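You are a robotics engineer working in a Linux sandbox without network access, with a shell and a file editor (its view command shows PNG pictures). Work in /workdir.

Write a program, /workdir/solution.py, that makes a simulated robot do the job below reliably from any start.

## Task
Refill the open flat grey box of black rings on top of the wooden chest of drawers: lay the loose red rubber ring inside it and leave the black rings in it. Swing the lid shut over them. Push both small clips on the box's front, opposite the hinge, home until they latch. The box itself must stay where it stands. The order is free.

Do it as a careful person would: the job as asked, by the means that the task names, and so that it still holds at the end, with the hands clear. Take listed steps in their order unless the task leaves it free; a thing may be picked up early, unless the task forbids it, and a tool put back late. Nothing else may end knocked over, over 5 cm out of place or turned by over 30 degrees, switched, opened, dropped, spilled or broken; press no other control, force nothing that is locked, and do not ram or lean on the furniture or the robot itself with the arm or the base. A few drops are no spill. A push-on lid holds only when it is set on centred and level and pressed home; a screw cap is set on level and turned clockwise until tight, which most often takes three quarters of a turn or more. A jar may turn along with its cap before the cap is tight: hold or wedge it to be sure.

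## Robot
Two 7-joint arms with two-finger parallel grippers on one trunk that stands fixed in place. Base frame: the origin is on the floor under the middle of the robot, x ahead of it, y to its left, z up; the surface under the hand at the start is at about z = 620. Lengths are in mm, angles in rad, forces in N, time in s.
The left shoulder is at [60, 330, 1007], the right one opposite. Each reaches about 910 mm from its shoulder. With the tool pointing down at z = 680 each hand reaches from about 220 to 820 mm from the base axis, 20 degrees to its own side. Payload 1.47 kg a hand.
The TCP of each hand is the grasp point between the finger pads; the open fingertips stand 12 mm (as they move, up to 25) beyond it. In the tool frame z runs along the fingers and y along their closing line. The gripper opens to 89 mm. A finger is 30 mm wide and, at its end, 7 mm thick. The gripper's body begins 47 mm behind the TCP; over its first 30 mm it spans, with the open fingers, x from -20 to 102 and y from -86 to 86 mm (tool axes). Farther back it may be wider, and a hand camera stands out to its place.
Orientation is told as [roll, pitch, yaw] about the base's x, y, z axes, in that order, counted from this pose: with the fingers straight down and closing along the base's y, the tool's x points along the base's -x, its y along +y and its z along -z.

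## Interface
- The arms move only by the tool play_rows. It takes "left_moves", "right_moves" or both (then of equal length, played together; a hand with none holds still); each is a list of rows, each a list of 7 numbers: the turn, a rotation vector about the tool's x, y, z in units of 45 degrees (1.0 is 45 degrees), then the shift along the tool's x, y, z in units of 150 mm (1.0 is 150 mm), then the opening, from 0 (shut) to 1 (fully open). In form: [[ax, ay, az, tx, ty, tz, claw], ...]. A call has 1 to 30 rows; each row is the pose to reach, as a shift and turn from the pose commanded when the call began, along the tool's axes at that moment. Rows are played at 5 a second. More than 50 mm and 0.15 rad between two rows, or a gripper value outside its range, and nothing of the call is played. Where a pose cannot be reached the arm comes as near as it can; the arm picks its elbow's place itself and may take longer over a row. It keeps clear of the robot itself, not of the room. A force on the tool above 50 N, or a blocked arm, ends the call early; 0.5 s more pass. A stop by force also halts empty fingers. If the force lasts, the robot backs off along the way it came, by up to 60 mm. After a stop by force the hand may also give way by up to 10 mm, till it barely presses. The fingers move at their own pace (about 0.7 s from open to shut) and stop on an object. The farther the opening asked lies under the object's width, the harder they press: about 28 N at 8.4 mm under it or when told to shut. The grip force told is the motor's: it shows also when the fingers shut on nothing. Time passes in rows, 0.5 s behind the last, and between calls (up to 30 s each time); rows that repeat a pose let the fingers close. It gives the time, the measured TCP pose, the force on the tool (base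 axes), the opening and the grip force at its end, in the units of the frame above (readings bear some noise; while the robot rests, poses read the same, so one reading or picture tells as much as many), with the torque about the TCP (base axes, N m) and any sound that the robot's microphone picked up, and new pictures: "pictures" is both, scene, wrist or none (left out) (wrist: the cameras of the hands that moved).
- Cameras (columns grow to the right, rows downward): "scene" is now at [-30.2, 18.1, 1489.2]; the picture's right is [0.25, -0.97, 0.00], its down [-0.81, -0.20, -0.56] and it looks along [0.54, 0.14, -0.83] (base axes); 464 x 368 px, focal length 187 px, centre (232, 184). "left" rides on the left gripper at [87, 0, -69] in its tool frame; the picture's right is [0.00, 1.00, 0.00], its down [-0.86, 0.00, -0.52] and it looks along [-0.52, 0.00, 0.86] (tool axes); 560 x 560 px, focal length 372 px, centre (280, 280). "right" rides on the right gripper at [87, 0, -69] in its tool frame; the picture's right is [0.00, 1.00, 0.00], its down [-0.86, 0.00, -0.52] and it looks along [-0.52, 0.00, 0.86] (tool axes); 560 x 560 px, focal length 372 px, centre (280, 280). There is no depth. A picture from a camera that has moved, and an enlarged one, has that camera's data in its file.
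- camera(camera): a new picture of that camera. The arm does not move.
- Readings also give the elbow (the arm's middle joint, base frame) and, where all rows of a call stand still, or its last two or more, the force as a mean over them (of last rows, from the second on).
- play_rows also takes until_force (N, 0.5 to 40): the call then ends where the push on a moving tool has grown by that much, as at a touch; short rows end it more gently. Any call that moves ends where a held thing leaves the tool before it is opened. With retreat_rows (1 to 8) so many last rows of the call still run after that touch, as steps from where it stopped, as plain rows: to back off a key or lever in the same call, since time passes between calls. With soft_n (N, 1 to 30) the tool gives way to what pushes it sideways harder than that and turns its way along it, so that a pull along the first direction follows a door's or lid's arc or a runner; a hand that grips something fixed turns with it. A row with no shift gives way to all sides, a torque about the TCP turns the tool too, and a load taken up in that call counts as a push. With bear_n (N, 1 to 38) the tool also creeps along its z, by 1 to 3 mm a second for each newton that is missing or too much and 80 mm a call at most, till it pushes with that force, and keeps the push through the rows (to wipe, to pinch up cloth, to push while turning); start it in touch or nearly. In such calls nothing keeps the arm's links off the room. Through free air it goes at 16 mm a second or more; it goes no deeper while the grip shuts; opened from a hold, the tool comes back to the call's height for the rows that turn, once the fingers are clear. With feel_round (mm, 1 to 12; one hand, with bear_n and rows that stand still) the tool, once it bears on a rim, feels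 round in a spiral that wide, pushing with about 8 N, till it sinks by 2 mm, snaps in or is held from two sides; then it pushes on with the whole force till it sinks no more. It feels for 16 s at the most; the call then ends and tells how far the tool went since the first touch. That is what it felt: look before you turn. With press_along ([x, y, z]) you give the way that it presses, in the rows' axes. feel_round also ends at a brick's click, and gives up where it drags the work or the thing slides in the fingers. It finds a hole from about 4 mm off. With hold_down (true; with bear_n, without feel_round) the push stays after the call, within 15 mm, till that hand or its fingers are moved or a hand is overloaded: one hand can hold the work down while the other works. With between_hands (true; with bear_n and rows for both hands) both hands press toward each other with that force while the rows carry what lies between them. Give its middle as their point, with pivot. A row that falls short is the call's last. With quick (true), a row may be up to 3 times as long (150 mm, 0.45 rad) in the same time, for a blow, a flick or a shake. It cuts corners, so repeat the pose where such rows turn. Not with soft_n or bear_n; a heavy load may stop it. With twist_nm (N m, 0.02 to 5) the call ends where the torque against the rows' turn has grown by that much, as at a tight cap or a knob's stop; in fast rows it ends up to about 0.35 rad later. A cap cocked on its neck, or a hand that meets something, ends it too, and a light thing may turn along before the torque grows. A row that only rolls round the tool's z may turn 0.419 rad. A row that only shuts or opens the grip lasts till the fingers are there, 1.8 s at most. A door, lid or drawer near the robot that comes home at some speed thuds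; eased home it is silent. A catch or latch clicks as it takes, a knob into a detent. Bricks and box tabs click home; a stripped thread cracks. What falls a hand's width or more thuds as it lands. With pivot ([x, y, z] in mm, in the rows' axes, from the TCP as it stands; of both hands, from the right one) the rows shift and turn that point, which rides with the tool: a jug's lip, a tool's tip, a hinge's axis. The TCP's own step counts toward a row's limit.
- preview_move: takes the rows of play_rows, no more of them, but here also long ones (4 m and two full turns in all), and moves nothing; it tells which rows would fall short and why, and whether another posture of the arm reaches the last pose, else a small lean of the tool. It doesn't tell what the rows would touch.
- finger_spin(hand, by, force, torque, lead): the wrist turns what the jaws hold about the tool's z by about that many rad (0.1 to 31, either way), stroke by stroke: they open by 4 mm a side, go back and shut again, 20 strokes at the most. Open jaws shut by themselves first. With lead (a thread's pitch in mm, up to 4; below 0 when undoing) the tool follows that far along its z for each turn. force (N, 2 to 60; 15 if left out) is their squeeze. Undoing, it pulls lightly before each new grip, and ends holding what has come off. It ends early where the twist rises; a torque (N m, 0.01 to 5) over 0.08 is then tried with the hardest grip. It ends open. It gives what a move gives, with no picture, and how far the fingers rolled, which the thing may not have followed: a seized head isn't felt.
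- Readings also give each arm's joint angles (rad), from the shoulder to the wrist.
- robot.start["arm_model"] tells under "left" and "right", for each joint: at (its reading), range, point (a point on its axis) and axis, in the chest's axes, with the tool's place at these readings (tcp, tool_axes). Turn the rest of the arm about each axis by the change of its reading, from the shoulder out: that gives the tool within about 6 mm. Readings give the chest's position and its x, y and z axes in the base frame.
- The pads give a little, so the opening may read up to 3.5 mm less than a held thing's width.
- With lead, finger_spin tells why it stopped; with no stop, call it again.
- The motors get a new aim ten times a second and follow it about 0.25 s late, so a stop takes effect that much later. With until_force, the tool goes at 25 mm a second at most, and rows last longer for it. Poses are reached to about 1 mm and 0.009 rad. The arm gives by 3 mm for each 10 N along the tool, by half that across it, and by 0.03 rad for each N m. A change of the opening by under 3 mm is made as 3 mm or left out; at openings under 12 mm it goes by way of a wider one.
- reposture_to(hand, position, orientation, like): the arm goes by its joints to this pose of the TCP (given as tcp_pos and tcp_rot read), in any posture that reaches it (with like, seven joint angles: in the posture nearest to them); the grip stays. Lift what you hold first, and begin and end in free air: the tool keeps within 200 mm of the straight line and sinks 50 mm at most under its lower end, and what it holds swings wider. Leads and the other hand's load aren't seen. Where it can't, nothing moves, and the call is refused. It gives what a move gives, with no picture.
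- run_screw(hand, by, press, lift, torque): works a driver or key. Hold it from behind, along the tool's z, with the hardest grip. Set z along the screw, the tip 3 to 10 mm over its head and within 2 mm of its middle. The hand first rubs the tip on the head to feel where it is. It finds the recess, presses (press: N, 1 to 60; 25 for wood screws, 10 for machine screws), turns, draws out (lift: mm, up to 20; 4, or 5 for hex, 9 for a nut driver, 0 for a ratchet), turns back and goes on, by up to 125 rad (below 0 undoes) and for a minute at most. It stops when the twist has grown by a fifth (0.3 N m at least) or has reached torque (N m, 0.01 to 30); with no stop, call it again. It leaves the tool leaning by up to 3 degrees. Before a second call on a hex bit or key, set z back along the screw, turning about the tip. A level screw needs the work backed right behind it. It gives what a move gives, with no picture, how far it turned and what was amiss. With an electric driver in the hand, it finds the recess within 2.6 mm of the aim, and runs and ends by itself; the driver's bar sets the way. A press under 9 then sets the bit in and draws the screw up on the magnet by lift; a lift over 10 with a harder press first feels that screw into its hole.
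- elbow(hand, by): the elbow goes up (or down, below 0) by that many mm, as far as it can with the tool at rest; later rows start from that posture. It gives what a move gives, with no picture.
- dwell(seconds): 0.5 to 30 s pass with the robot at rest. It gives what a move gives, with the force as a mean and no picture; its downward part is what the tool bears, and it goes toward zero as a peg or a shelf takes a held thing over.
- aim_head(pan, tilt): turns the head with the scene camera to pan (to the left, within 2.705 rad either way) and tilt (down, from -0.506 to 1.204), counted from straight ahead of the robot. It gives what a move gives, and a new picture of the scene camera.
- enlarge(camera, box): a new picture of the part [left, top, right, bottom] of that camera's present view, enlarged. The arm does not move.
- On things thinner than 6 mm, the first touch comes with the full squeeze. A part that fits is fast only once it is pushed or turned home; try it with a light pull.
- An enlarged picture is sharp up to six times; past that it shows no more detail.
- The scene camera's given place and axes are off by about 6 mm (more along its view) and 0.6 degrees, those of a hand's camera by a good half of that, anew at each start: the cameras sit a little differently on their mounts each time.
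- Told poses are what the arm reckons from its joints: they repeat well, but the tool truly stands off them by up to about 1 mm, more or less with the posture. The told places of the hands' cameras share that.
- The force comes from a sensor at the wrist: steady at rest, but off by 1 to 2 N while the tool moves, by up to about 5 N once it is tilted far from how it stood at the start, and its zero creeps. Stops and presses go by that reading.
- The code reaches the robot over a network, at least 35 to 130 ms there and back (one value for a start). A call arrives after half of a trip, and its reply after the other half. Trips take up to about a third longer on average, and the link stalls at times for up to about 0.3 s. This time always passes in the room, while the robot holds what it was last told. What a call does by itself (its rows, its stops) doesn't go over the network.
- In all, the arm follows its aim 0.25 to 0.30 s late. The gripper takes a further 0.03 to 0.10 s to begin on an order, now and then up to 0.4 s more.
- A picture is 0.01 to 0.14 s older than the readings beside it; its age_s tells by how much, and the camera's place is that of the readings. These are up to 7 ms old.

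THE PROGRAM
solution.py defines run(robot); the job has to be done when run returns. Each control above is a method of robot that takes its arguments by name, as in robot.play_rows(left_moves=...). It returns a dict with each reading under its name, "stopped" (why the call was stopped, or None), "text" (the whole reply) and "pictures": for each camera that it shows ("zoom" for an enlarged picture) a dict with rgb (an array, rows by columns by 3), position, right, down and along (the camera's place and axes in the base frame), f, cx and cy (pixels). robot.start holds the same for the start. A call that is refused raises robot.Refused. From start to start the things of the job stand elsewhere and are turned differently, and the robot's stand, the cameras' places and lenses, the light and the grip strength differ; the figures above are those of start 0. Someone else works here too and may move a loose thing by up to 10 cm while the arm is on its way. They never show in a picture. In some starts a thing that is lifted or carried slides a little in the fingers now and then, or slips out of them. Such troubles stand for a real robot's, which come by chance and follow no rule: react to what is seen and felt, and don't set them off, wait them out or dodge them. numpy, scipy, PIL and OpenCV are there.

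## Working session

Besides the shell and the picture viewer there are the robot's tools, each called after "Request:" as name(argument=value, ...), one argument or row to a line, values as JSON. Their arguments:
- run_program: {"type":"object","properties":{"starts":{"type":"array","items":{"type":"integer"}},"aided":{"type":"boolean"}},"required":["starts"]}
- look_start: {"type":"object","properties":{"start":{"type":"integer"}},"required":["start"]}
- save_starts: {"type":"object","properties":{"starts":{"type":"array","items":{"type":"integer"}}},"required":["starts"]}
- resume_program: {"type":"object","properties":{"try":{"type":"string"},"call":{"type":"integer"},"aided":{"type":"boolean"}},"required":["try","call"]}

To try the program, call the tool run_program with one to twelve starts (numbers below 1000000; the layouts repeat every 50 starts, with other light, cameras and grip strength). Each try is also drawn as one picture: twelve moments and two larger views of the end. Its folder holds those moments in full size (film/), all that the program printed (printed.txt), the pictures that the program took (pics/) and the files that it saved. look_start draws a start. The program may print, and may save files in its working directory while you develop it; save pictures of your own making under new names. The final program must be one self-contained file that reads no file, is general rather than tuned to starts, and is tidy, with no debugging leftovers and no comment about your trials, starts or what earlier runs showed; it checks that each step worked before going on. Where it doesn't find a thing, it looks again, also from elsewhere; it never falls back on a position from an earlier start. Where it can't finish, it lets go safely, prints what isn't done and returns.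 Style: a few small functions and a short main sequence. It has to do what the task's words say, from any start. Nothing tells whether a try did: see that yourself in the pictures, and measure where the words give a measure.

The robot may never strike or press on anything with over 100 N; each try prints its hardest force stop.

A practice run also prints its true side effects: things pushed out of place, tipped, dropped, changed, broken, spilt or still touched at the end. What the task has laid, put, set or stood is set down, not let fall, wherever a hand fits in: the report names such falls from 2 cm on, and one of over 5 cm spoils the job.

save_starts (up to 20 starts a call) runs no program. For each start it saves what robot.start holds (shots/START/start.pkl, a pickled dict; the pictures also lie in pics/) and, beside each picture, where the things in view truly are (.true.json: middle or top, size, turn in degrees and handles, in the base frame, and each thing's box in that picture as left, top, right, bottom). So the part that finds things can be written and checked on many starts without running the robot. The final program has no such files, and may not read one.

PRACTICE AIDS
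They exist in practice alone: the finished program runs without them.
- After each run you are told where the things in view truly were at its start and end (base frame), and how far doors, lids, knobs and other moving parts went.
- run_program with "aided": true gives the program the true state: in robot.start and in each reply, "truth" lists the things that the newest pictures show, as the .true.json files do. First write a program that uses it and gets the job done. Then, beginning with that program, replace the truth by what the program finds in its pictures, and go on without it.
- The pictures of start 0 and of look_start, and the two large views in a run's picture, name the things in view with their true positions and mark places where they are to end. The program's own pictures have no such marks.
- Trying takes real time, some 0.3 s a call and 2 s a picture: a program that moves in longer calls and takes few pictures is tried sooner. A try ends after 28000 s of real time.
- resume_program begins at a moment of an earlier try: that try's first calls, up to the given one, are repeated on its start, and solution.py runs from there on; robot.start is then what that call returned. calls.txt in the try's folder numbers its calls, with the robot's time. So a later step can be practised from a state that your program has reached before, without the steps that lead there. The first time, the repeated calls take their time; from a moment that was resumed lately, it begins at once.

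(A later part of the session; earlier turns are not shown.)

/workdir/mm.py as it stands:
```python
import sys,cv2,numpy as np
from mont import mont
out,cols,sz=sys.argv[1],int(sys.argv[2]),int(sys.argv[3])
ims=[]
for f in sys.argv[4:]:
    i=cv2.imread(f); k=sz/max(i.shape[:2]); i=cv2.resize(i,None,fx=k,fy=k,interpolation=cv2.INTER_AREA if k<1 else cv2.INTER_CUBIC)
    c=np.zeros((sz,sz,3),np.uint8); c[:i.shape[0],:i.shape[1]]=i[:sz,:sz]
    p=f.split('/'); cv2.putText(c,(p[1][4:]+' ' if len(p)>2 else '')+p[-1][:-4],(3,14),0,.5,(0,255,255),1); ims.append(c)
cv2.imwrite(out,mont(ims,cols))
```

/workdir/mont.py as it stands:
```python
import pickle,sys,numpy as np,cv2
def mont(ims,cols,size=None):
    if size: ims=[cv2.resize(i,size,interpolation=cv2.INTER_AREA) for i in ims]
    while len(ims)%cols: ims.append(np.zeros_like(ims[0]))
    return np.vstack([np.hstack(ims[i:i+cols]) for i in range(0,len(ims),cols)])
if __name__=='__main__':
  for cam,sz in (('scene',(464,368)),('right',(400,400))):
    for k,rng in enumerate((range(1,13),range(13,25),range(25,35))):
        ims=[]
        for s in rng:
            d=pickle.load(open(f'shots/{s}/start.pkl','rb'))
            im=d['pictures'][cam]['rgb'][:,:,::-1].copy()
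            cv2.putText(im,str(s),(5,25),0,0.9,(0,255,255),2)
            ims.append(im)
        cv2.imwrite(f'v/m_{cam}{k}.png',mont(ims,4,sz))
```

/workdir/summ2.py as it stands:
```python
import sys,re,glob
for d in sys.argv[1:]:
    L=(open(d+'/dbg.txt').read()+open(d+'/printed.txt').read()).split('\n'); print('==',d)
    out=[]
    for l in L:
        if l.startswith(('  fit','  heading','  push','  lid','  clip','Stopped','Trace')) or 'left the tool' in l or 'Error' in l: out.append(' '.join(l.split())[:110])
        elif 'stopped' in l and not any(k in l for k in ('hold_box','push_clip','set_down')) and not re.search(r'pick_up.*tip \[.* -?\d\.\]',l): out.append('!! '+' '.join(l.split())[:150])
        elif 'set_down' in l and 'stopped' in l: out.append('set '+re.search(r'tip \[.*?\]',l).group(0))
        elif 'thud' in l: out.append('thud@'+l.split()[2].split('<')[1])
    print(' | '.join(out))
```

```bash
cd /workdir && cmp dev.py solution.py; python3 summ2.py runs/018_start*; for s in 12 14 18; do grep -n -B3 -A3 -i "above\|50 N\|overload" runs/018_start$s/dbg.txt | cut -c1-260; echo; done
```

```text
== runs/018_start1
fit [647.3 60.1] -30.34 0.143 dark 0.091 | heading 4 low True 30.4 35.0 | 40.2 r play<pick_up<refill<run tip [ 588. -166. 1.] F [ 0.7 -0.2 1.7] w 36.4/1.4 q [ 0.4 0.8 -0.1 1.8 0.1 0.5  | 48.7 r play<refill<run<<module> tip [590. -41. 48.] F [-0.3 0.5 0.5] w 21.6/0.1 q [ 0.5 0.9 -0.1 1.6 0.1 0.7 0 | fit [646.1 58.7] -30.26 0.146 dark 0.091 | heading -105 low True -20.0 30.6 | set tip [632.  32.   4.] | fit [646.9 59.3] -30.3 0.148 dark 0.089 | lid 110.5 0.52 | thud@lead_lid | fit [647.7 60.7] -30.4 0.116 dark 0.0 | lid top 73.4 | push True -19.1 -177.2 holder [ 6.1 -2.1 29.7] | fit [647.9 60.5] -30.4 0.117 dark 0.0 | clip -60.0 -0.97 | lid top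 73.3 | push True -15.5 -176.6 holder [ 4.4 -4.4 29.7] | fit [647.9 61. ] -30.43 0.12 dark 0.0 | clip 60.0 -1.0
== runs/018_start12
fit [647.7 71.7] -30.63 0.142 dark 0.088 | heading 44 low True 35.0 35.0 | 41.1 r play<pick_up<refill<run tip [292. 10. -1.] F [-0.2 0.1 1.4] w 47.5/0.1 q [ 0.7 0.6 0.2 2.4 -0.6 0.2 0.6 | set tip [635.  44.   4.] | fit [647.4 72.4] -30.64 0.147 dark 0.09 | lid 109.5 0.56 | thud@lead_lid | fit [647.7 73.5] -30.92 0.114 dark 0.0 | lid top 72.8 | push True -14.9 -176.8 holder [ 6.7 -2.8 28.4] | fit [647.7 73.7] -30.94 0.116 dark 0.0 | clip -60.0 -0.98 | lid top 72.8 | push True -16.2 -176.5 holder [ 5.2 -5.3 29.3] | fit [647.7 73.6] -30.94 0.117 dark 0.0 | clip 60.0 -1.0
== runs/018_start13
fit [648.4 -57.1] -30.66 0.145 dark 0.082 | heading 17 low True 35.0 35.0 | set tip [635. -84.   5.] | fit [649. -56.7] -30.69 0.146 dark 0.087 | lid 111.5 0.47 | thud@lead_lid | fit [649.6 -55.1] -30.92 0.118 dark 0.0 | lid top 73.5 | push True -12.7 -176.4 holder [ 6.8 -2.8 29.2] | fit [649.7 -55.2] -30.98 0.121 dark 0.0 | clip -60.0 -0.94 | lid top 73.5 | push True -9.3 -176.6 holder [ 6. -3.3 28.6] | fit [649.4 -54.9] -30.95 0.123 dark 0.0 | clip 60.0 -1.0
== runs/018_start14
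fit [646.2 38.6] -30.39 0.132 dark 0.073 | heading 123 low True 33.9 17.8 | set tip [630.  13.   4.] | fit [646.1 37.5] -30.39 0.133 dark 0.075 | lid 109.0 0.48 | thud@lead_lid | fit [646.4 37.7] -30.43 0.111 dark 0.0 | lid top 72.8 | push True -9.8 -177.2 holder [ 6.3 -4.2 28.9] | fit [646.5 38.3] -30.42 0.113 dark 0.0 | clip -60.0 -0.75 | lid top 72.6 | push True -16.0 -176.1 holder [ 4.3 -6.4 29.6] | fit [646.4 38.9] -30.46 0.115 dark 0.0 | clip 60.0 -1.0
== runs/018_start16
fit [646.8 -90.3] -30.52 0.154 dark 0.097 | heading 3 low True 35.0 35.0 | set tip [ 634. -117.    4.] | fit [647.2 -90.5] -30.59 0.143 dark 0.101 | lid 111.5 0.51 | thud@lead_lid | fit [647.5 -89.6] -30.69 0.121 dark 0.0 | lid top 73.1 | push True -8.1 -175.2 holder [ 7.9 -1.5 28.6] | fit [647.6 -89.3] -30.68 0.122 dark 0.0 | clip -60.0 -0.97 | lid top 73.1 | push True -10.9 -174.5 holder [ 5.6 -3.7 29.1] | fit [647.5 -89.2] -30.7 0.124 dark 0.0 | clip 60.0 -1.0
== runs/018_start17
fit [648.2 77.5] -30.4 0.146 dark 0.08 | heading 122 low True 28.9 8.3 | 40.0 r play<pick_up<refill<run tip [353. 153. 1.] F [-0.1 0.2 1.3] w 35.5/2.2 q [ 0.9 0.9 0.2 1.8 -0.2 0.5 -0. | set tip [634.  50.   4.] | fit [647.9 77.1] -30.4 0.147 dark 0.081 | lid 108.5 0.53 | thud@lead_lid | fit [649.4 79.8] -30.5 0.118 dark 0.0 | lid top 73.2 | push True -8.8 -178.3 holder [ 7. -3.6 29. ] | fit [649.2 79.2] -30.56 0.12 dark 0.0 | clip -60.0 -0.99 | lid top 73.1 | push True -18.9 -177.9 holder [ 5.6 -6.4 28.1] | fit [649.5 80.1] -30.56 0.122 dark 0.0 | clip 60.0 -1.0
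== runs/018_start18
fit [646.3 -44.7] -30.54 0.145 dark 0.097 | heading 104 low True 35.0 35.0 | set tip [633. -71.   7.] | fit [646.2 -43.9] -30.59 0.148 dark 0.097 | lid 109.5 0.49 | thud@lead_lid | fit [646.6 -44. ] -30.62 0.119 dark 0.0 | lid top 73.0 | push True -16.8 -176.9 holder [ 8.3 -1.3 28.7] | fit [646.2 -44.2] -30.66 0.122 dark 0.0 | clip -60.0 -0.98 | lid top 73.1 | push True -13.1 -176.0 holder [ 5.4 -2.8 28.5] | fit [646.3 -43.7] -30.69 0.124 dark 0.0 | clip 60.0 -1.0
== runs/018_start4
fit [646.6 -80.7] -30.4 0.141 dark 0.09 | heading -111 low True 34.4 32.6 | 44.9 r play<pick_up<refill<run tip [ 370. -134. -1.] F [-0.6 -0.3 2.1] w 47.6/0.1 q [ 0.5 0.6 0. 2.5 -0.2 0.1  | set tip [ 634. -107.    4.] | fit [646. -82.4] -30.39 0.145 dark 0.094 | lid 108.0 0.45 | thud@lead_lid | fit [646.3 -81.5] -30.51 0.117 dark 0.0 | lid top 73.0 | push True -11.2 -177.6 holder [ 7.5 -0.5 29.5] | fit [646.2 -81.6] -30.53 0.117 dark 0.0 | clip -60.0 -0.94 | lid top 72.8 | push True -12.1 -177.0 holder [ 6.4 -2.2 30.2] | fit [646.4 -81.5] -30.55 0.12 dark 0.0 | clip 60.0 -1.0
== runs/018_start5
fit [646.5 80.1] -30.27 0.141 dark 0.076 | heading 114 low True 35.0 35.0 | 37.4 r play<pick_up<refill<run tip [ 300. -177. -2.] F [-0.1 -0.1 1.8] w 55.4/0.7 q [ 0.6 0.5 -0. 2.8 -0.1 -0. | 40.6 r play<pick_up<refill<run tip [ 300. -178. 0.] F [ 0.2 -0.1 0.1] w 37.3/1.4 q [ 0.6 0.5 -0. 2.8 -0.1 -0.1 | set tip [633.  53.   4.] | fit [647.5 79.4] -30.33 0.142 dark 0.075 | lid 108.0 0.47 | thud@lead_lid | fit [648.1 80.4] -30.31 0.111 dark 0.0 | lid top 72.6 | push True -17.3 -178.5 holder [ 6.7 -1.5 28.7] | fit [648.4 80.6] -30.32 0.114 dark 0.0 | clip -60.0 -0.99 | lid top 72.7 | push True -11.9 -177.7 holder [ 5.9 -5.2 30.2] | fit [648.3 80.8] -30.38 0.117 dark 0.0 | clip 60.0 -1.0
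== runs/018_start6
fit [649.7 -64.6] -30.42 0.146 dark 0.092 | heading 108 low True 26.8 26.8 | set tip [636. -92.   6.] | fit [649.6 -64.5] -30.42 0.145 dark 0.096 | lid 108.5 0.45 | thud@lead_lid | fit [650. -62.] -30.71 0.117 dark 0.0 | lid top 74.6 | push True -17.3 -177.9 holder [ 8.3 -0.7 28.6] | fit [650. -62.7] -30.74 0.119 dark 0.0 | clip -60.0 -0.94 | lid top 74.8 | push True -9.1 -177.9 holder [ 5.9 -3.6 29.2] | fit [650.3 -62.3] -30.71 0.122 dark 0.0 | clip 60.0 -1.0
== runs/018_start8
fit [640.6 -50. ] -29.66 0.147 dark 0.094 | heading 55 low True 35.0 35.0 | 42.5 r play<pick_up<refill<run tip [ 338. -158. 1.] F [ 0.3 0.6 -0.1] w 37.2/0.5 q [ 0.5 0.5 -0. 2.7 -0. -0. - | set tip [626. -78.   4.] | fit [640. -51.6] -29.7 0.146 dark 0.091 | lid 108.5 0.55 | thud@lead_lid | fit [640.7 -50.1] -29.78 0.118 dark 0.0 | lid top 73.2 | push True -8.2 -178.5 holder [ 8.6 0.2 28.8] | fit [640.3 -50.2] -29.83 0.121 dark 0.0 | clip -60.0 -0.91 | lid top 73.2 | push True -12.9 -178.1 holder [ 5.2 -2.3 29.1] | fit [641. -50.] -29.8 0.123 dark 0.0 | clip 60.0 -1.0
== runs/018_start9
fit [588.6 -1.1] -30.08 0.147 dark 0.094 | heading 128 low True 25.9 25.9 | 39.4 r play<pick_up<refill<run tip [ 290. -229. 1.] F [-0.3 -0.1 1.1] w 35.2/1.8 q [ 0.3 0.5 0.3 2.9 0.5 -0.3  | set tip [572. -28.   4.] | fit [ 5.885e+02 -2.000e-01] -30.08 0.15 dark 0.093 | lid 109.0 0.55 | thud@lead_lid | fit [588.7 1.1] -30.18 0.118 dark 0.0 | lid top 72.7 | push True -18.7 -177.3 holder [ 7.4 -3.4 30.5] | fit [588.6 1.3] -30.19 0.122 dark 0.0 | clip -60.0 -0.86 | lid top 73.2 | push True -7.5 -177.4 holder [ 6.2 -3.3 28.8] | fit [588.6 1.5] -30.25 0.124 dark 0.0 | clip 60.0 -1.0
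27-  37.8 r play<pick_up<refill<run                  tip [293.   8.  -4.] F [ 0.5 -0.9  3. ] w 63.5/1.2 q [ 0.7  0.6  0.2  2.4 -0.6  0.2  0.6] 
28-  39.2 r play<pick_up<refill<run                  tip [292.  10.  -2.] F [-0.3 -0.1  5.2] w 55.9/1.1 q [ 0.7  0.6  0.2  2.4 -0.6  0.2  0.6] 
29-  41.1 r play<pick_up<refill<run                  tip [292.  10.  -1.] F [-0.2  0.1  1.4] w 47.5/0.1 q [ 0.7  0.6  0.2  2.4 -0.6  0.2  0.6] stopped in row 3 (right hand): the held thing left the tool; the commanded pose is now the measured one
30:  42.0 r play<pick_up<refill<run                  tip [294.   8.   1.] F [ 0.   0.2 -0.1] w 36.5/0.8 q [ 0.7  0.6  0.2  2.4 -0.6  0.2  0.6] stopped in row 2 (right hand): the force on the tool passed its limit at 50 N (the readings are from after the stops 
31:  43.3 r play<pick_up<refill<run                  tip [293.   9.   1.] F [ 1.5 -0.2  2.3] w 25.1/10.3 q [ 0.7  0.6  0.2  2.4 -0.6  0.2  0.6]  stops so far: 1, the hardest at 50 N
32:  44.7 r play<shift<pick_up<refill                tip [292.   9.  12.] F [-0.1  0.1 -0.5] w 25.1/9.9 q [ 0.7  0.6  0.2  2.4 -0.6  0.2  0.6]  stops so far: 1, the hardest at 50 N
33:  51.5 r play<refill<run<<module>                 tip [589. -31.  46.] F [ 0.   0.1 -0.2] w 25.1/9.6 q [ 0.2  0.9  0.3  1.6 -0.4  0.7 -0. ]  stops so far: 1, the hardest at 50 N
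34:  53.3 r play<refill<run<<module>                 tip [635.  44.  46.] F [-0.2  0.1 -0.4] w 25.1/9.8 q [ 0.4  1.2  0.3  1.1 -0.3  1.  -0. ]  stops so far: 1, the hardest at 50 N
35:  56.0 r play<shift<set_down<refill               tip [635.  44.   4.] F [-0.3  0.2  0.1] w 25.1/9.9 q [ 0.4  1.3  0.3  1.  -0.4  0.9 -0. ] stopped in row 11 (right hand): the force on the tool changed by as much as was asked; the commanded pose now  stops 
36:  57.0 r play<shift<set_down<refill               tip [635.  44.   5.] F [-0.1  0.2 -0.3] w 25.1/10.0 q [ 0.4  1.3  0.3  1.  -0.4  0.9 -0. ]  stops so far: 1, the hardest at 50 N
37:  58.8 r play<shift<grip<set_down                 tip [635.  44.   6.] F [ 0.   0.2 -0.2] w 57.8/0.1 q [ 0.4  1.3  0.3  1.  -0.4  0.9 -0. ]  stops so far: 1, the hardest at 50 N
38:  60.6 r play<shift<set_down<refill               tip [635.  45.  46.] F [-0.1  0.  -0.4] w 57.8/0.0 q [ 0.4  1.2  0.3  1.  -0.3  1.  -0. ]  stops so far: 1, the hardest at 50 N
39:  62.9 r play<shift<rise<look_down                tip [636.  45. 310.] F [-0.2  0.  -0.3] w 57.8/0.0 q [ 0.4  0.9  0.3  0.7 -0.3  1.5 -0.1]  stops so far: 1, the hardest at 50 N
40:  64.5 r play<travel<look_down<search             tip [613.  49. 309.] F [0.1 0.  0. ] w 88.5/0.0 q [ 0.3  0.4  0.4  1.7 -0.2  0.6  0.2]  stops so far: 1, the hardest at 50 N
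41-  cam [ 3.1  2.  -3.5] 0.74
42-  spot [635.  80.] -31 0.79
43-  fit [647.4  72.4] -30.64 0.147 dark 0.09
44-  ring [637.   44.5] 1.0
45:  71.3 r play<travel<swing_lid<shut_lid           tip [ 555. -244.  406.] F [-0.1  0.2 -0.4] w 88.5/0.0 q [ 0.2  0.1 -0.   1.7  0.   1.4  2.7]  stops so far: 1, the hardest at 50 N
46-  cam [ 2.3  0.8 -3.5] 0.65
47-  lid 109.5 0.56
48:  73.9 r reposture<swing_lid<shut_lid<run         tip [ 569. -227.  421.] F [-0.2  0.5  0.4] w 88.5/0.1 q [-0.4 -0.2  0.2  2.4  1.5  1.   1.3]  stops so far: 1, the hardest at 50 N
49:  76.3 r play<swing_lid<shut_lid<run              tip [ 788. -197.  305.] F [-0.3  0.3  0.7] w 88.5/0.0 q [-0.2  0.7  0.2  1.6  1.5  0.8  1.3]  stops so far: 1, the hardest at 50 N
50:  80.3 r play<swing_lid<shut_lid<run              tip [ 832. -137.  276.] F [-0.4  0.1  0.6] w 88.5/0.0 q [-0.1  0.9  0.2  1.3  1.5  0.7  1.3]  stops so far: 1, the hardest at 50 N
51:  86.9 r play<lead_lid<swing_lid<shut_lid         tip [662. -51. 289.] F [-0.5  0.4  0.5] w 39.9/0.3 q [-0.1  0.4  0.4  2.   2.1  0.6  0.1]  stops so far: 1, the hardest at 50 N
52:  92.2 r play<lead_lid<swing_lid<shut_lid         tip [521.  70.  87.] F [-1.1 -1.  -0.4] w 88.9/0.0 q [ 0.4  0.7  0.3  2.   2.4  0.5 -1.2]  stops so far: 1, the hardest at 50 N
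53:  94.2 r play<lead_lid<swing_lid<shut_lid         tip [499.  31.  75.] F [-0.5  0.1  0.6] w 88.9/0.1 q [ 0.3  0.7  0.2  2.2  2.4  0.6 -1.3]  heard: thud stops so far: 1, the hardest at 50 N
54:  95.4 r play<shift<swing_lid<shut_lid            tip [469. -29. 120.] F [-0.4  0.1  0.7] w 88.9/0.0 q [ 0.2  0.4  0.2  2.4  2.3  0.7 -1.2]  stops so far: 1, the hardest at 50 N
55:  97.8 r play<shift<rise<swing_lid                tip [470. -28. 406.] F [-0.4  0.1  0.5] w 88.9/0.0 q [ 0.2 -0.4  0.3  2.5  1.4  0.6  0. ]  stops so far: 1, the hardest at 50 N
56: 100.2 r reposture<swing_lid<shut_lid<run         tip [461. -46. 395.] F [-0.4  0.4 -0.5] w 88.9/0.1 q [ 0.4  0.   0.2  1.8 -0.   1.3  0. ]  stops so far: 1, the hardest at 50 N
57: 102.6 r play<travel<look_down<search             tip [614.  50. 310.] F [ 0.   0.  -0.2] w 88.9/0.1 q [ 0.5  0.4  0.1  1.7 -0.1  0.6  0. ]  stops so far: 1, the hardest at 50 N
58-  cam [ 2.8  2.  -2.5] 0.72
59-  spot [630.  75.] -31 0.74
60-  fit [647.7  73.5] -30.92 0.114 dark 0.0
61: 105.0 l play<shift<grip<run                      tip [360. 400. 450.] F [-0.5  0.3  0. ] w 0.0/22.5 q [ 0.2 -0.6 -0.3  2.2 -0.2  1.5  0.2]  stops so far: 1, the hardest at 50 N
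62: 106.6 r play<travel<hold_box<latch               tip [599.  33. 166.] F [-0.1  0.  -0.2] w 0.0/22.9 q [ 0.5  0.6  0.   2.  -0.1  0.1  0.1]  stops so far: 1, the hardest at 50 N
63: 107.8 r play<hold_box<latch<run                  tip [600.  33.  91.] F [0.1 0.1 0. ] w 0.0/22.9 q [ 0.6  0.7  0.   2.  -0.1 -0.   0.1]  stops so far: 1, the hardest at 50 N
64: 109.6 r play<shift<hold_box<latch                tip [600.  32.  73.] F [0.2 0.1 0.4] w 0.0/21.7 q [ 0.6  0.8 -0.   1.9 -0.1 -0.1  0.1] stopped in row 6 (right hand): the force on the tool changed by as much as was asked; the commanded pose now l stops so 
65-  lid top 72.8
66: 112.6 r play<shift<hold_box<latch                tip [600.  32.  73.] F [-1.5 -5.6 29.7] w 0.0/22.3 q [ 0.6  0.8 -0.   2.  -0.1 -0.1  0.1]  stops so far: 1, the hardest at 50 N
67: 115.0 r play<shift<hold_box<latch                tip [600.  32.  73.] F [ 3.7 -6.1 29. ] w 0.0/21.6 q [ 0.6  0.8 -0.   2.  -0.1 -0.1  0.1]  stops so far: 1, the hardest at 50 N
68: 118.4 l play<travel<push_clip<latch              tip [423. 137. 220.] F [-0.2 -0.2  0.2] w 0.0/22.5 q [ 0.2 -0.   0.3  2.4  0.   0.8  1.5]  stops so far: 1, the hardest at 50 N
69: 119.8 l play<push_clip<latch<run                 tip [433. 133. 120.] F [-0.2  0.   0. ] w 0.0/22.3 q [ 0.3  0.2  0.2  2.4 -0.1  0.5  1.6]  stops so far: 1, the hardest at 50 N
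70: 123.4 l play<push_clip<latch<run                 tip [435. 131.  51.] F [-0.2  0.1  0.2] w 0.0/22.7 q [ 0.3  0.5  0.1  2.4 -0.2  0.3  1.7]  stops so far: 1, the hardest at 50 N
71: 126.1 l play<push_clip<latch<run                 tip [461. 115.  52.] F [-0.9  1.2 -0.2] w 0.0/22.5 q [ 0.3  0.5  0.1  2.3 -0.2  0.4  1.7] stopped in row 11 (left hand): the force on the tool changed by as much as was asked; the commanded pose now l stops 
72: 127.1 l play<shift<push_clip<latch               tip [461. 115.  52.] F [-3.9  1.9  1. ] w 0.0/22.3 q [ 0.3  0.5  0.1  2.3 -0.2  0.4  1.7]  stops so far: 1, the hardest at 50 N
73: 128.1 l play<shift<push_clip<latch               tip [462. 115.  52.] F [-6.4  3.3  2.5] w 0.0/22.8 q [ 0.3  0.5  0.1  2.3 -0.2  0.4  1.7]  stops so far: 1, the hardest at 50 N
74: 129.1 l play<shift<push_clip<latch               tip [462. 115.  52.] F [-8.4  4.6  3.9] w 0.0/22.5 q [ 0.3  0.5  0.1  2.3 -0.2  0.4  1.7]  stops so far: 1, the hardest at 50 N
75: 130.2 l play<shift<push_clip<latch               tip [462. 115.  52.] F [-11.7   6.1   6.8] w 0.0/22.6 q [ 0.3  0.5  0.1  2.3 -0.2  0.4  1.7]  stops so far: 1, the hardest at 50 N
76: 131.2 l play<shift<push_clip<latch               tip [464. 113.  52.] F [-11.5   6.9   7. ] w 0.0/22.5 q [ 0.3  0.5  0.1  2.2 -0.2  0.4  1.7]  stops so far: 1, the hardest at 50 N
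77: 132.2 l play<shift<push_clip<latch               tip [465. 113.  52.] F [-12.7   7.7   8.9] w 0.0/22.2 q [ 0.3  0.5  0.1  2.2 -0.2  0.4  1.7]  heard: click stops so far: 1, the hardest at 50 N
< truncated lines 77-194 >
....4  1.3]  heard: click stops so far: 1, the hardest at 50 N
103-  push True -16.0 -176.1 holder [ 4.3 -6.4 29.6]
104: 175.5 l play<shift<push_clip<latch               tip [501. 192.  51.] F [-0.1  0.3 -0.5] w 0.0/22.5 q [ 0.4  0.5 -0.   2.3  0.1  0.4  1.3]  stops so far: 1, the hardest at 50 N
105: 177.3 l play<shift<rise<push_clip                tip [501. 193. 220.] F [ 0.1  0.3 -0.6] w 0.0/22.6 q [ 0.4  0.1 -0.1  2.2  0.   0.8  1.3]  stops so far: 1, the hardest at 50 N
106: 179.0 r play<shift<latch<run                     tip [661. 100.  77.] F [-0.8 -0.5  0.2] w 0.0/20.7 q [ 0.6  1.   0.1  1.5 -0.2  0.1  0.1]  stops so far: 1, the hardest at 50 N
107: 181.1 r play<shift<rise<latch                    tip [661. 101. 310.] F [-0.9 -0.5 -0.1] w 0.0/20.7 q [ 0.5  0.6  0.1  1.5 -0.1  0.6  0.1]  stops so far: 1, the hardest at 50 N
108: 182.9 l play<travel<latch<run                    tip [482. 310. 310.] F [ 0.   0.3 -0.6] w 0.0/22.7 q [ 0.2 -0.1 -0.2  2.2 -0.   1.1  1.1]  stops so far: 1, the hardest at 50 N
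109: 184.6 r play<travel<look_down<search             tip [612.  16. 309.] F [-0.7 -0.5 -0.2] w 88.8/0.1 q [ 0.4  0.3  0.1  1.8 -0.1  0.6  0.1]  stops so far: 1, the hardest at 50 N
110-  cam [2.2 0.3 2.1] 0.65
111-  spot [625.  45.] -30 0.75
112-  fit [646.4  38.9] -30.46 0.115 dark 0.0
113-  clip 60.0 -1.0
114: 189.0 r play<travel<park<run                     tip [ 358. -400.  449.] F [ 0.2 -0.2  0.3] w 88.8/0.1 q [-0.  -0.6 -0.1  2.2 -0.1  1.5  0.1]  stops so far: 1, the hardest at 50 N
115: 191.5 l play<travel<park<run                     tip [359. 399. 450.] F [ 0.   0.2 -0.3] w 0.0/22.6 q [ 0.3 -0.6 -0.3  2.2 -0.2  1.5  0.2]  stops so far: 1, the hardest at 50 N

28-  36.5 r play<pick_up<refill<run                  tip [ 303. -279.   -2.] F [-0.8  0.   6.2] w 56.0/1.5 q [ 0.1  0.5  0.3  2.9  0.5 -0.3 -2. ] 
29-  38.5 r play<pick_up<refill<run                  tip [ 304. -278.   -0.] F [-0.7  0.8  6.9] w 44.8/3.9 q [ 0.1  0.5  0.3  2.9  0.5 -0.3 -2. ] 
30-  40.2 r play<pick_up<refill<run                  tip [ 305. -278.    1.] F [-1.1 -0.1 12.9] w 32.3/1.4 q [ 0.1  0.5  0.3  2.9  0.5 -0.3 -2. ] 
31:  41.1 r play<pick_up<refill<run                  tip [ 304. -279.    1.] F [ 0.4 -0.2  1. ] w 25.6/8.5 q [ 0.1  0.5  0.3  2.9  0.5 -0.3 -2. ] stopped in row 2 (right hand): the force on the tool passed its limit at 50 N (the readings are from after the sto
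32:  42.5 r play<shift<pick_up<refill                tip [ 304. -279.   13.] F [-0.2  0.3 -0.1] w 25.0/10.5 q [ 0.1  0.4  0.3  2.9  0.5 -0.2 -2. ]  stops so far: 1, the hardest at 50 N
33:  48.7 r play<refill<run<<module>                 tip [633. -72.  46.] F [-0.2  0.5 -0.1] w 25.0/10.2 q [ 0.7  1.  -0.3  1.5  0.4  0.8 -1.6]  stops so far: 1, the hardest at 50 N
34:  51.3 r play<shift<set_down<refill               tip [633. -71.   7.] F [-0.4  0.   0. ] w 24.3/11.5 q [ 0.6  1.  -0.3  1.4  0.4  0.7 -1.6] stopped in row 10 (right hand): the force on the tool changed by as much as was asked; the commanded pose now  stops
35:  52.3 r play<shift<set_down<refill               tip [633. -71.   9.] F [-0.2  0.  -0.3] w 24.3/11.5 q [ 0.6  1.  -0.3  1.4  0.4  0.7 -1.6]  stops so far: 1, the hardest at 50 N
36:  54.1 r play<shift<grip<set_down                 tip [633. -71.   9.] F [0.1 0.  0. ] w 57.9/0.0 q [ 0.6  1.  -0.3  1.4  0.4  0.7 -1.6]  stops so far: 1, the hardest at 50 N
37:  55.9 r play<shift<set_down<refill               tip [633. -71.  48.] F [-0.5  0.9 -0.4] w 57.9/0.0 q [ 0.6  1.  -0.3  1.5  0.3  0.8 -1.6]  stops so far: 1, the hardest at 50 N
38:  58.1 r play<shift<rise<look_down                tip [634. -71. 311.] F [-0.2  0.6 -0.1] w 57.9/0.0 q [ 0.7  0.6 -0.3  1.3  0.2  1.3 -1.5]  stops so far: 1, the hardest at 50 N
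39:  61.5 r play<travel<look_down<search             tip [610. -63. 309.] F [-0.3 -0.1  0. ] w 89.0/0.1 q [ 1.   0.2 -0.6  2.   0.2  0.5 -0.2]  stops so far: 1, the hardest at 50 N
40-  cam [-3.2  0.3 -3.6] 0.77
41-  spot [630. -35.] -31 0.78
42-  fit [646.2 -43.9] -30.59 0.148 dark 0.097
43-  ring [631. -71.] 1.0
44:  68.3 r play<travel<swing_lid<shut_lid           tip [ 553. -360.  407.] F [-0.2  0.4 -0.3] w 89.0/0.1 q [ 1.   0.1 -1.1  1.7  0.1  1.4  2.4]  stops so far: 1, the hardest at 50 N
45-  cam [-1.7 -0.7 -3.5] 0.71
46-  lid 109.5 0.49
47:  70.9 r reposture<swing_lid<shut_lid<run         tip [ 566. -342.  422.] F [-0.3  0.5  1.6] w 89.0/0.1 q [-0.5 -0.1  0.1  2.2  1.3  1.3  1.3]  stops so far: 1, the hardest at 50 N
48:  73.1 r play<swing_lid<shut_lid<run              tip [ 788. -315.  305.] F [0.1 0.4 1.6] w 89.0/0.1 q [-0.4  0.7  0.1  1.5  1.4  1.   1.3]  stops so far: 1, the hardest at 50 N
49:  77.2 r play<swing_lid<shut_lid<run              tip [ 832. -254.  276.] F [-0.3  0.   1.5] w 89.0/0.1 q [-0.2  0.9  0.2  1.3  1.4  0.9  1.3]  stops so far: 1, the hardest at 50 N
50:  84.0 r play<lead_lid<swing_lid<shut_lid         tip [ 661. -168.  288.] F [-0.5  0.3  0.6] w 40.3/0.2 q [-0.3  0.3  0.3  2.1  1.9  0.8  0.2]  stops so far: 1, the hardest at 50 N
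51:  89.2 r play<lead_lid<swing_lid<shut_lid         tip [520. -48.  88.] F [-0.1  0.4  0. ] w 89.0/0.3 q [ 0.1  0.6  0.3  2.2  2.2  0.7 -1.2]  stops so far: 1, the hardest at 50 N
52:  91.2 r play<lead_lid<swing_lid<shut_lid         tip [498. -85.  75.] F [-0.4  0.5  1. ] w 88.3/0.1 q [-0.   0.6  0.3  2.3  2.1  0.7 -1.3]  heard: thud stops so far: 1, the hardest at 50 N
53:  92.6 r play<shift<swing_lid<shut_lid            tip [ 467. -144.  119.] F [-0.3  0.4  0.6] w 88.3/0.1 q [-0.1  0.4  0.2  2.5  1.9  0.8 -1.2]  stops so far: 1, the hardest at 50 N
54:  95.0 r play<shift<rise<swing_lid                tip [ 467. -144.  407.] F [-0.4  0.4  1.1] w 88.3/0.0 q [-0.2 -0.5  0.2  2.6  1.3  1.  -0.1]  stops so far: 1, the hardest at 50 N
55:  97.3 r reposture<swing_lid<shut_lid<run         tip [ 458. -162.  397.] F [-0.6  0.3 -0.4] w 88.3/0.0 q [ 0.4 -0.2  0.   2.   0.   1.3 -0. ]  stops so far: 1, the hardest at 50 N
56:  99.7 r play<travel<look_down<search             tip [609. -61. 309.] F [-0.4 -0.3  0.1] w 88.3/0.0 q [ 0.4  0.2  0.1  2.  -0.   0.5  0. ]  stops so far: 1, the hardest at 50 N
57-  cam [-3.   0.3 -4.2] 0.8
58-  spot [630. -30.] -34 0.74
59-  fit [646.6 -44. ] -30.62 0.119 dark 0.0
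60: 102.0 l play<shift<grip<run                      tip [360. 399. 450.] F [-0.2  0.   0.2] w 0.0/22.6 q [-0.  -0.6 -0.1  2.2 -0.1  1.5  0.1]  stops so far: 1, the hardest at 50 N
61: 103.6 r play<travel<hold_box<latch               tip [599. -86. 167.] F [-0.6 -0.3  0.3] w 0.0/22.9 q [ 0.4  0.4  0.   2.2 -0.1 -0.   0.1]  stops so far: 1, the hardest at 50 N
62: 104.8 r play<hold_box<latch<run                  tip [599. -85.  91.] F [-0.7 -0.2  0.4] w 0.0/22.5 q [ 0.4  0.6 -0.   2.2 -0.1 -0.2  0.1]  stops so far: 1, the hardest at 50 N
63: 106.6 r play<shift<hold_box<latch                tip [599. -85.  73.] F [-0.5 -0.2  0.7] w 0.0/21.7 q [ 0.4  0.7 -0.   2.2 -0.1 -0.2  0.1] stopped in row 6 (right hand): the force on the tool changed by as much as was asked; the commanded pose now l stops 
64-  lid top 73.0
65: 109.6 r play<shift<hold_box<latch                tip [599. -85.  73.] F [ 0.6 -4.  29.2] w 0.0/22.4 q [ 0.4  0.7 -0.   2.2 -0.1 -0.3  0.1]  stops so far: 1, the hardest at 50 N
66: 112.0 r play<shift<hold_box<latch                tip [599. -85.  73.] F [ 3.6 -6.1 31.9] w 0.0/22.6 q [ 0.5  0.7 -0.   2.2 -0.  -0.3  0.1]  stops so far: 1, the hardest at 50 N
67: 115.4 l play<travel<push_clip<latch              tip [422.  19. 220.] F [-0.1 -0.1  0. ] w 0.0/22.3 q [ 0.2  0.2  0.6  2.2 -0.1  0.8  1.8]  stops so far: 1, the hardest at 50 N
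68: 117.0 l play<push_clip<latch<run                 tip [431.  14. 119.] F [0. 0. 0.] w 0.0/22.1 q [ 0.2  0.4  0.5  2.2 -0.3  0.6  2. ]  stops so far: 1, the hardest at 50 N
69: 120.5 l play<push_clip<latch<run                 tip [433.  12.  52.] F [-0.2 -0.2  0.1] w 0.0/23.2 q [ 0.3  0.6  0.3  2.1 -0.4  0.5  2.1]  stops so far: 1, the hardest at 50 N
70: 123.1 l play<push_clip<latch<run                 tip [460.  -3.  51.] F [-0.4  0.7 -0.2] w 0.0/22.4 q [ 0.3  0.7  0.3  2.  -0.4  0.5  2. ] stopped in row 10 (left hand): the force on the tool changed by as much as was asked; the commanded pose now l stops 
71: 124.2 l play<shift<push_clip<latch               tip [460.  -3.  51.] F [-3.4  2.8  1.8] w 0.0/22.7 q [ 0.3  0.7  0.3  2.  -0.4  0.5  2. ]  stops so far: 1, the hardest at 50 N
72: 125.2 l play<shift<push_clip<latch               tip [461.  -4.  51.] F [-6.7  4.2  3.7] w 0.0/22.2 q [ 0.3  0.7  0.3  2.  -0.4  0.5  2. ]  stops so far: 1, the hardest at 50 N
73: 126.2 l play<shift<push_clip<latch               tip [461.  -4.  51.] F [-8.7  6.3  5.2] w 0.0/22.7 q [ 0.3  0.7  0.3  2.  -0.4  0.6  2. ]  stops so far: 1, the hardest at 50 N
74: 127.2 l play<shift<push_clip<latch               tip [461.  -4.  51.] F [-11.8   8.8   7.8] w 0.0/22.5 q [ 0.3  0.7  0.3  2.  -0.4  0.6  2. ]  stops so far: 1, the hardest at 50 N
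75: 128.2 l play<shift<push_clip<latch               tip [461.  -4.  51.] F [-13.7   9.7   9. ] w 0.0/22.3 q [ 0.3  0.7  0.3  2.  -0.4  0.6  2. ]  stops so far: 1, the hardest at 50 N
76: 129.2 l play<shift<push_clip<latch               tip [464.  -5.  51.] F [-13.7   9.8   9. ] w 0.0/22.4 q [ 0.4  0.7  0.3  2.  -0.4  0.6  2. ]  heard: click stops so far: 1, the hardest at 50 N
77-  push True -16.8 -176.9 holder [ 8.3 -1.3 28.7]
78: 130.6 l play<shift<push_clip<latch               tip [441.   8.  51.] F [-0.2 -0.1  0.2] w 0.0/22.5 q [ 0.3  0.6  0.3  2.1 -0.4  0.5  2. ]  stops so far: 1, the hardest at 50 N
79: 132.6 l play<shift<rise<push_clip                tip [441.   9. 220.] F [-0.5 -0.1  0.2] w 0.0/22.1 q [ 0.2  0.3  0.5  2.1 -0.2  0.9  1.8]  stops so far: 1, the hardest at 50 N
80: 134.2 r play<shift<latch<run                     tip [600. -85.  82.] F [-0.4 -0.2  0.3] w 0.0/22.7 q [ 0.4  0.7 -0.   2.2 -0.1 -0.2  0.1]  stops so far: 1, the hardest at 50 N
81: 136.2 r play<shift<rise<latch                    tip [601. -84. 310.] F [-0.3  0.   0.2] w 0.0/22.5 q [ 0.4  0.1  0.1  2.2 -0.   0.4  0. ]  stops so far: 1, the hardest at 50 N
82: 138.6 l play<travel<latch<run                    tip [481. 228. 310.] F [-0.2 -0.1  0.1] w 0.0/22.6 q [-0.  -0.1  0.3  2.2  0.   1.   1.2]  stops so far: 1, the hardest at 50 N
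83: 140.3 r play<travel<look_down<search             tip [609. -62. 309.] F [-0.8 -0.1 -0.2] w 89.0/0.0 q [ 0.4  0.2  0.1  2.  -0.   0.5  0. ]  stops so far: 1, the hardest at 50 N
84-  cam [-3.2  0.1 -3.8] 0.78
85-  spot [630. -40.] -31 0.76
86-  fit [646.2 -44.2] -30.66 0.122 dark 0.0
87-  clip -60.0 -0.98
88: 143.0 r play<travel<hold_box<latch               tip [659.  17. 166.] F [-0.6 -0.3  0.4] w 0.0/22.9 q [ 0.5  0.7  0.1  1.8 -0.1  0.2  0.1]  stops so far: 1, the hardest at 50 N
89: 144.3 r play<hold_box<latch<run                  tip [660.  18.  91.] F [-0.4 -0.3  0. ] w 0.0/22.4 q [ 0.5  0.8  0.   1.8 -0.1  0.   0.1]  stops so far: 1, the hardest at 50 N
90: 146.0 r play<shift<hold_box<latch                tip [661.  18.  73.] F [-0.6  0.1  0.7] w 0.0/22.3 q [ 0.5  0.9  0.   1.7 -0.1  0.   0.1] stopped in row 6 (right hand): the force on the tool changed by as much as was asked; the commanded pose now l stops 
91-  lid top 73.1
92: 149.1 r play<shift<hold_box<latch                tip [660.  18.  73.] F [-2.1 -4.7 29.6] w 0.0/22.1 q [ 0.5  0.9 -0.   1.8 -0.1 -0.   0.1]  stops so far: 1, the hardest at 50 N
93: 151.4 r play<shift<hold_box<latch                tip [660.  18.  73.] F [ 2.6 -5.6 29.2] w 0.0/22.1 q [ 0.5  0.9 -0.   1.8 -0.1 -0.1  0.1]  stops so far: 1, the hardest at 50 N
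94: 153.9 l play<travel<push_clip<latch              tip [483. 122. 220.] F [-0.1  0.1  0.4] w 0.0/22.8 q [ 0.1  0.2  0.4  2.2 -0.1  0.8  1.6]  stops so far: 1, the hardest at 50 N
95: 155.3 l play<push_clip<latch<run                 tip [491. 117. 119.] F [ 0.  -0.1  0.3] w 0.0/22.3 q [ 0.1  0.4  0.3  2.2 -0.2  0.6  1.7]  stops so far: 1, the hardest at 50 N
96: 158.8 l play<push_clip<latch<run                 tip [495. 115.  51.] F [-0.2  0.1  0.4] w 0.0/22.6 q [ 0.2  0.6  0.2  2.2 -0.3  0.4  1.7]  stops so far: 1, the hardest at 50 N
97: 161.6 l play<push_clip<latch<run                 tip [521.  99.  51.] F [-1.2  1.1 -0.4] w 0.0/23.0 q [ 0.2  0.7  0.2  2.  -0.3  0.5  1.7] stopped in row 11 (left hand): the force on the tool changed by as much as was asked; the commanded pose now l stops 
98: 162.6 l play<shift<push_clip<latch               tip [521.  99.  51.] F [-3.7  2.7  1.2] w 0.0/22.4 q [ 0.2  0.7  0.2  2.  -0.3  0.5  1.7]  stops so far: 1, the hardest at 50 N
99: 163.7 l play<shift<push_clip<latch               tip [522.  98.  51.] F [-7.4  3.9  3.6] w 0.0/22.2 q [ 0.2  0.7  0.2  2.  -0.3  0.5  1.7]  stops so far: 1, the hardest at 50 N
100: 164.7 l play<shift<push_clip<latch               tip [522.  98.  52.] F [-9.   5.4  5.1] w 0.0/22.7 q [ 0.2  0.7  0.2  2.  -0.3  0.5  1.7]  stops so far: 1, the hardest at 50 N
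101: 165.7 l play<shift<push_clip<latch               tip [523.  98.  51.] F [-12.2   6.8   8.3] w 0.0/22.3 q [ 0.2  0.7  0.2  2.  -0.3  0.5  1.7]  stops so far: 1, the hardest at 50 N
102: 166.7 l play<shift<push_clip<latch               tip [525.  97.  51.] F [-11.4   6.5   8.1] w 0.0/22.4 q [ 0.2  0.7  0.2  2.  -0.3  0.5  1.7]  heard: click stops so far: 1, the hardest at 50 N
103-  push True -13.1 -176.0 holder [ 5.4 -2.8 28.5]
104: 168.1 l play<shift<push_clip<latch               tip [500. 112.  51.] F [-0.2 -0.1  0.3] w 0.0/22.8 q [ 0.2  0.6  0.2  2.1 -0.3  0.4  1.7]  stops so far: 1, the hardest at 50 N
105: 170.0 l play<shift<rise<push_clip                tip [499. 112. 220.] F [-0.1  0.   0.3] w 0.0/22.8 q [ 0.1  0.2  0.3  2.1 -0.1  0.8  1.6]  stops so far: 1, the hardest at 50 N
106: 171.6 r play<shift<latch<run                     tip [662.  19.  78.] F [-0.8 -0.3  0.2] w 0.0/23.0 q [ 0.5  0.9  0.   1.7 -0.1  0.   0.1]  stops so far: 1, the hardest at 50 N
107: 173.6 r play<shift<rise<latch                    tip [662.  19. 310.] F [-0.2  0.2  0.4] w 0.0/22.8 q [ 0.4  0.4  0.1  1.7 -0.1  0.5  0.1]  stops so far: 1, the hardest at 50 N
108: 175.3 l play<travel<latch<run                    tip [482. 228. 309.] F [-0.1  0.   0.1] w 0.0/22.8 q [-0.  -0.1  0.2  2.2  0.   1.   1.2]  stops so far: 1, the hardest at 50 N
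109: 177.0 r play<travel<look_down<search             tip [609. -63. 309.] F [-0.2  0.2 -0.1] w 89.0/0.1 q [ 0.4  0.2  0.1  2.  -0.   0.5  0. ]  stops so far: 1, the hardest at 50 N
110-  cam [-3.5  0.3 -3.6] 0.77
111-  spot [625. -40.] -31 0.78
112-  fit [646.3 -43.7] -30.69 0.124 dark 0.0
113-  clip 60.0 -1.0
114: 180.4 r play<travel<park<run                     tip [ 361. -400.  451.] F [-0.4  0.5 -0.3] w 89.0/0.1 q [-0.  -0.6 -0.2  2.2 -0.1  1.5  0.1]  stops so far: 1, the hardest at 50 N
115: 182.8 l play<travel<park<run                     tip [361. 401. 451.] F [ 0.  -0.3  0.6] w 0.0/22.8 q [-0.1 -0.6 -0.1  2.2 -0.1  1.5  0.1]  stops so far: 1, the hardest at 50 N
```

```bash
cd /workdir && for s in 16 1; do echo == $s; grep -n "pick_up\|set_down\|refill<run<\|  ring" runs/018_start$s/dbg.txt | sed 's/ q \[[^]]*\]//; s/  */ /g' | cut -c1-150 | tail -n +7; done; ls runs/018_start16/pics | grep png | tr '\n' ' '; ls runs/018_start1/pics | grep png | tr '\n' ' '
```

```text
== 16
16: ring [ 590.5 -365. ] 0.75
19: ring [ 589. -366.5] 1.0
21: 20.1 r play<travel<pick_up<refill tip [ 589. -367. 310.] F [-0.2 -0.1 0.1] w 70.0/0.0 
22: 21.5 r play<pick_up<refill<run tip [ 590. -366. 220.] F [-0.2 0. 0.2] w 70.0/0.1 
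23: ring [ 589. -366.5] 1.0
24: 29.5 r play<pick_up<refill<run tip [ 590. -367. 45.] F [-0.3 -0.2 0.2] w 70.0/0.0 
25: ring [ 590.5 -368. ] 1.0
26: 33.5 r play<pick_up<refill<run tip [ 591. -368. -5.] F [-0.6 -0.8 1. ] w 70.0/0.1 stopped in row 16 (right hand): the force on the tool changed by
27: 34.9 r play<pick_up<refill<run tip [ 591. -367. -4.] F [ 0.2 -0.2 2.5] w 63.2/0.5 
28: 36.9 r play<pick_up<refill<run tip [ 591. -369. -2.] F [ 0.4 -0.6 5.1] w 56.0/0.4 
29: 38.7 r play<pick_up<refill<run tip [ 591. -367. -1.] F [-1.3 -0.3 6.5] w 48.0/0.4 
30: 40.5 r play<pick_up<refill<run tip [ 591. -368. 1.] F [ 0.1 -0.1 6.7] w 36.5/1.5 
31: 42.1 r play<pick_up<refill<run tip [ 591. -368. 1.] F [-3.1 -0.9 11. ] w 26.0/11.5 
32: 43.5 r play<shift<pick_up<refill tip [ 591. -367. 10.] F [-0.1 -0.2 0. ] w 25.5/11.0 
33: 49.8 r play<refill<run<<module> tip [ 633. -117. 46.] F [-0.3 -0.2 0.2] w 25.5/11.3 
34: 52.5 r play<shift<set_down<refill tip [ 634. -117. 4.] F [-0.2 -0.2 0.5] w 25.5/11.3 stopped in row 11 (right hand): the force on the tool changed
35: 53.6 r play<shift<set_down<refill tip [ 634. -117. 5.] F [-0.3 -0.2 0.2] w 25.5/10.7 
36: 55.4 r play<shift<grip<set_down tip [ 634. -117. 5.] F [-0.4 -0.2 0.2] w 58.0/0.1 
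37: 57.3 r play<shift<set_down<refill tip [ 634. -117. 45.] F [-0.1 -0.1 0.1] w 58.0/0.0 
43: ring [ 631. -116.] 1.0
== 1
16: ring [ 589. -164.] 0.46
19: ring [ 587.5 -167. ] 1.0
21: 20.4 r play<travel<pick_up<refill tip [ 588. -166. 310.] F [-0.3 0. 0.1] w 70.0/0.0 
22: 21.8 r play<pick_up<refill<run tip [ 587. -168. 220.] F [-0.1 0.1 0.1] w 70.0/0.0 
23: ring [ 587.5 -167. ] 1.0
24: 29.9 r play<pick_up<refill<run tip [ 586. -167. 45.] F [ 0. -0.1 0. ] w 70.0/0.1 
25: ring [ 587.5 -167. ] 1.0
26: 34.0 r play<pick_up<refill<run tip [ 588. -166. -5.] F [-0.6 0.2 0.6] w 70.0/0.5 stopped in row 16 (right hand): the force on the tool changed by 
27: 35.5 r play<pick_up<refill<run tip [ 588. -167. -3.] F [ 1.4 -0.4 2.2] w 63.1/0.2 
28: 37.0 r play<pick_up<refill<run tip [ 588. -166. -2.] F [ 1.2 -0.4 4.3] w 55.6/1.4 
29: 38.4 r play<pick_up<refill<run tip [ 588. -165. -1.] F [1.2 0.2 6.1] w 47.6/2.7 
30: 40.2 r play<pick_up<refill<run tip [ 588. -166. 1.] F [ 0.7 -0.2 1.7] w 36.4/1.4 stopped in row 3 (right hand): the held thing left the tool; the 
31: 41.9 r play<pick_up<refill<run tip [ 588. -166. 1.] F [-1.1 -0.6 2.8] w 25.6/10.1 
32: 43.4 r play<shift<pick_up<refill tip [ 588. -166. 12.] F [-0.2 -0.2 -0.1] w 25.6/10.5 
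33: 48.7 r play<refill<run<<module> tip [590. -41. 48.] F [-0.3 0.5 0.5] w 21.6/0.1 stopped in row 24 (right hand): the held thing left the tool; the 
39: ring [545.5 -63.5] 1.0
42: ring [544. -63.5] 1.0
44: 62.9 r play<travel<pick_up<refill tip [544. -64. 310.] F [-0.1 -0.5 0. ] w 70.0/0.0 
45: 64.3 r play<pick_up<refill<run tip [544. -63. 220.] F [0. 0. 0.1] w 70.0/0.1 
46: ring [545.5 -65. ] 1.0
47: 72.4 r play<pick_up<refill<run tip [545. -64. 45.] F [-0.2 0. 0.2] w 70.0/0.1 
48: ring [545.5 -63.5] 1.0
49: 76.5 r play<pick_up<refill<run tip [545. -63. -5.] F [-0.3 -0.2 0.5] w 70.0/0.7 stopped in row 16 (right hand): the force on the tool changed by a
50: 78.0 r play<pick_up<refill<run tip [545. -63. -4.] F [0. 0.6 2.4] w 63.6/0.9 
51: 79.5 r play<pick_up<refill<run tip [546. -63. -2.] F [ 0.3 -0.3 4.5] w 56.0/1.5 
52: 81.0 r play<pick_up<refill<run tip [545. -63. -1.] F [-0.4 -0.5 6.7] w 48.4/0.5 
53: 83.0 r play<pick_up<refill<run tip [545. -63. 1.] F [0.4 0. 7.3] w 36.8/0.9 
54: 84.7 r play<pick_up<refill<run tip [544. -62. 1.] F [-1.4 0.9 8.6] w 25.2/8.8 
55: 86.2 r play<shift<pick_up<refill tip [544. -64. 9.] F [ 0. -0.3 -0.1] w 25.6/9.4 
56: 92.7 r play<refill<run<<module> tip [632. 32. 46.] F [0.4 0. 0.2] w 25.2/9.3 
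57: 95.5 r play<shift<set_down<refill tip [632. 32. 4.] F [-0.2 -0.4 0.7] w 25.2/9.7 stopped in row 11 (right hand): the force on the tool changed by 
58: 96.6 r play<shift<set_down<refill tip [632. 32. 5.] F [ 0.2 -0.1 0.2] w 25.2/9.2 
59: 98.5 r play<shift<grip<set_down tip [633. 31. 5.] F [ 0. -0.3 0.3] w 58.0/0.2 
60: 100.4 r play<shift<set_down<refill tip [632. 32. 45.] F [ 0. -0.2 0.4] w 58.0/0.0 
66: ring [635.5 31. ] 1.0
000_left.png 000_right.png 000_scene.png 006_right.png 008_right.png 012_right.png 015_right.png 035_right.png 038_right.png 053_right.png 078_right.png 102_right.png 000_left.png 000_right.png 000_scene.png 006_right.png 008_right.png 012_right.png 015_right.png 029_right.png 032_right.png 036_right.png 039_right.png 059_right.png 062_right.png 077_right.png 105_right.png 130_right.png 
```

```bash
cd /workdir && ls runs/018_start16/film; python3 mm.py o.png 3 560 runs/018_start16/pics/035_right.png runs/018_start16/pics/038_right.png runs/018_start16/pics/053_right.png runs/018_start1/pics/029_right.png runs/018_start1/pics/039_right.png runs/018_start1/pics/059_right.png; sed -n 38,58p runs/018_start16/dbg.txt | sed 's/ q \[[^]]*\]//; s/  */ /g' | cut -c1-150
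```

```text
00_0s.png
01_14s.png
02_35s.png
03_50s.png
04_62s.png
05_75s.png
06_98s.png
07_113s.png
08_127s.png
09_144s.png
10_172s.png
11_185s.png
 59.5 r play<shift<rise<look_down tip [ 634. -116. 311.] F [-0.1 -0.3 -0.1] w 58.0/0.1 
 62.0 r play<travel<look_down<search tip [ 609. -106. 309.] F [-0.2 -0.2 -0.1] w 88.8/0.0 
 cam [-1.6 -0.1 5.1] 0.77
 spot [630. -80.] -31 0.78
 fit [647.2 -90.5] -30.59 0.143 dark 0.101
 ring [ 631. -116.] 1.0
 68.5 r play<travel<swing_lid<shut_lid tip [ 554. -408. 406.] F [-0.3 0. 0.1] w 88.8/0.1 
 cam [-2.6 0.7 5.2] 0.67
 lid 111.5 0.51
 72.3 r reposture<swing_lid<shut_lid<run tip [ 567. -390. 420.] F [-0.3 -0.4 0.5] w 88.8/0.2 
 75.3 r play<swing_lid<shut_lid<run tip [ 796. -365. 301.] F [-0.2 -0.7 0.6] w 88.8/0.0 
 80.2 r play<swing_lid<shut_lid<run tip [ 840. -304. 272.] F [-0.4 -0.9 0.4] w 88.8/0.2 
 86.9 r play<lead_lid<swing_lid<shut_lid tip [ 662. -214. 289.] F [-0.5 -0.3 0.4] w 40.5/0.4 
 92.1 r play<lead_lid<swing_lid<shut_lid tip [521. -94. 87.] F [-1.1 -1.2 -0.4] w 88.8/0.4 
 94.2 r play<lead_lid<swing_lid<shut_lid tip [ 498. -132. 75.] F [ 0. -0.6 0.5] w 88.5/0.1 heard: thud
 95.6 r play<shift<swing_lid<shut_lid tip [ 470. -192. 120.] F [ 0.2 -0.6 0.5] w 88.5/0.2 
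 98.0 r play<shift<rise<swing_lid tip [ 470. -192. 406.] F [ 0.1 -0.6 0.4] w 88.5/0.1 
 100.1 r reposture<swing_lid<shut_lid<run tip [ 461. -209. 395.] F [-0.3 0.1 0.1] w 88.5/0.1 
 102.6 r play<travel<look_down<search tip [ 610. -107. 309.] F [-0.3 0.3 0. ] w 88.5/0.1 
 cam [-1.4 -0.1 5. ] 0.76
 spot [620. -70.] -34 0.75
```

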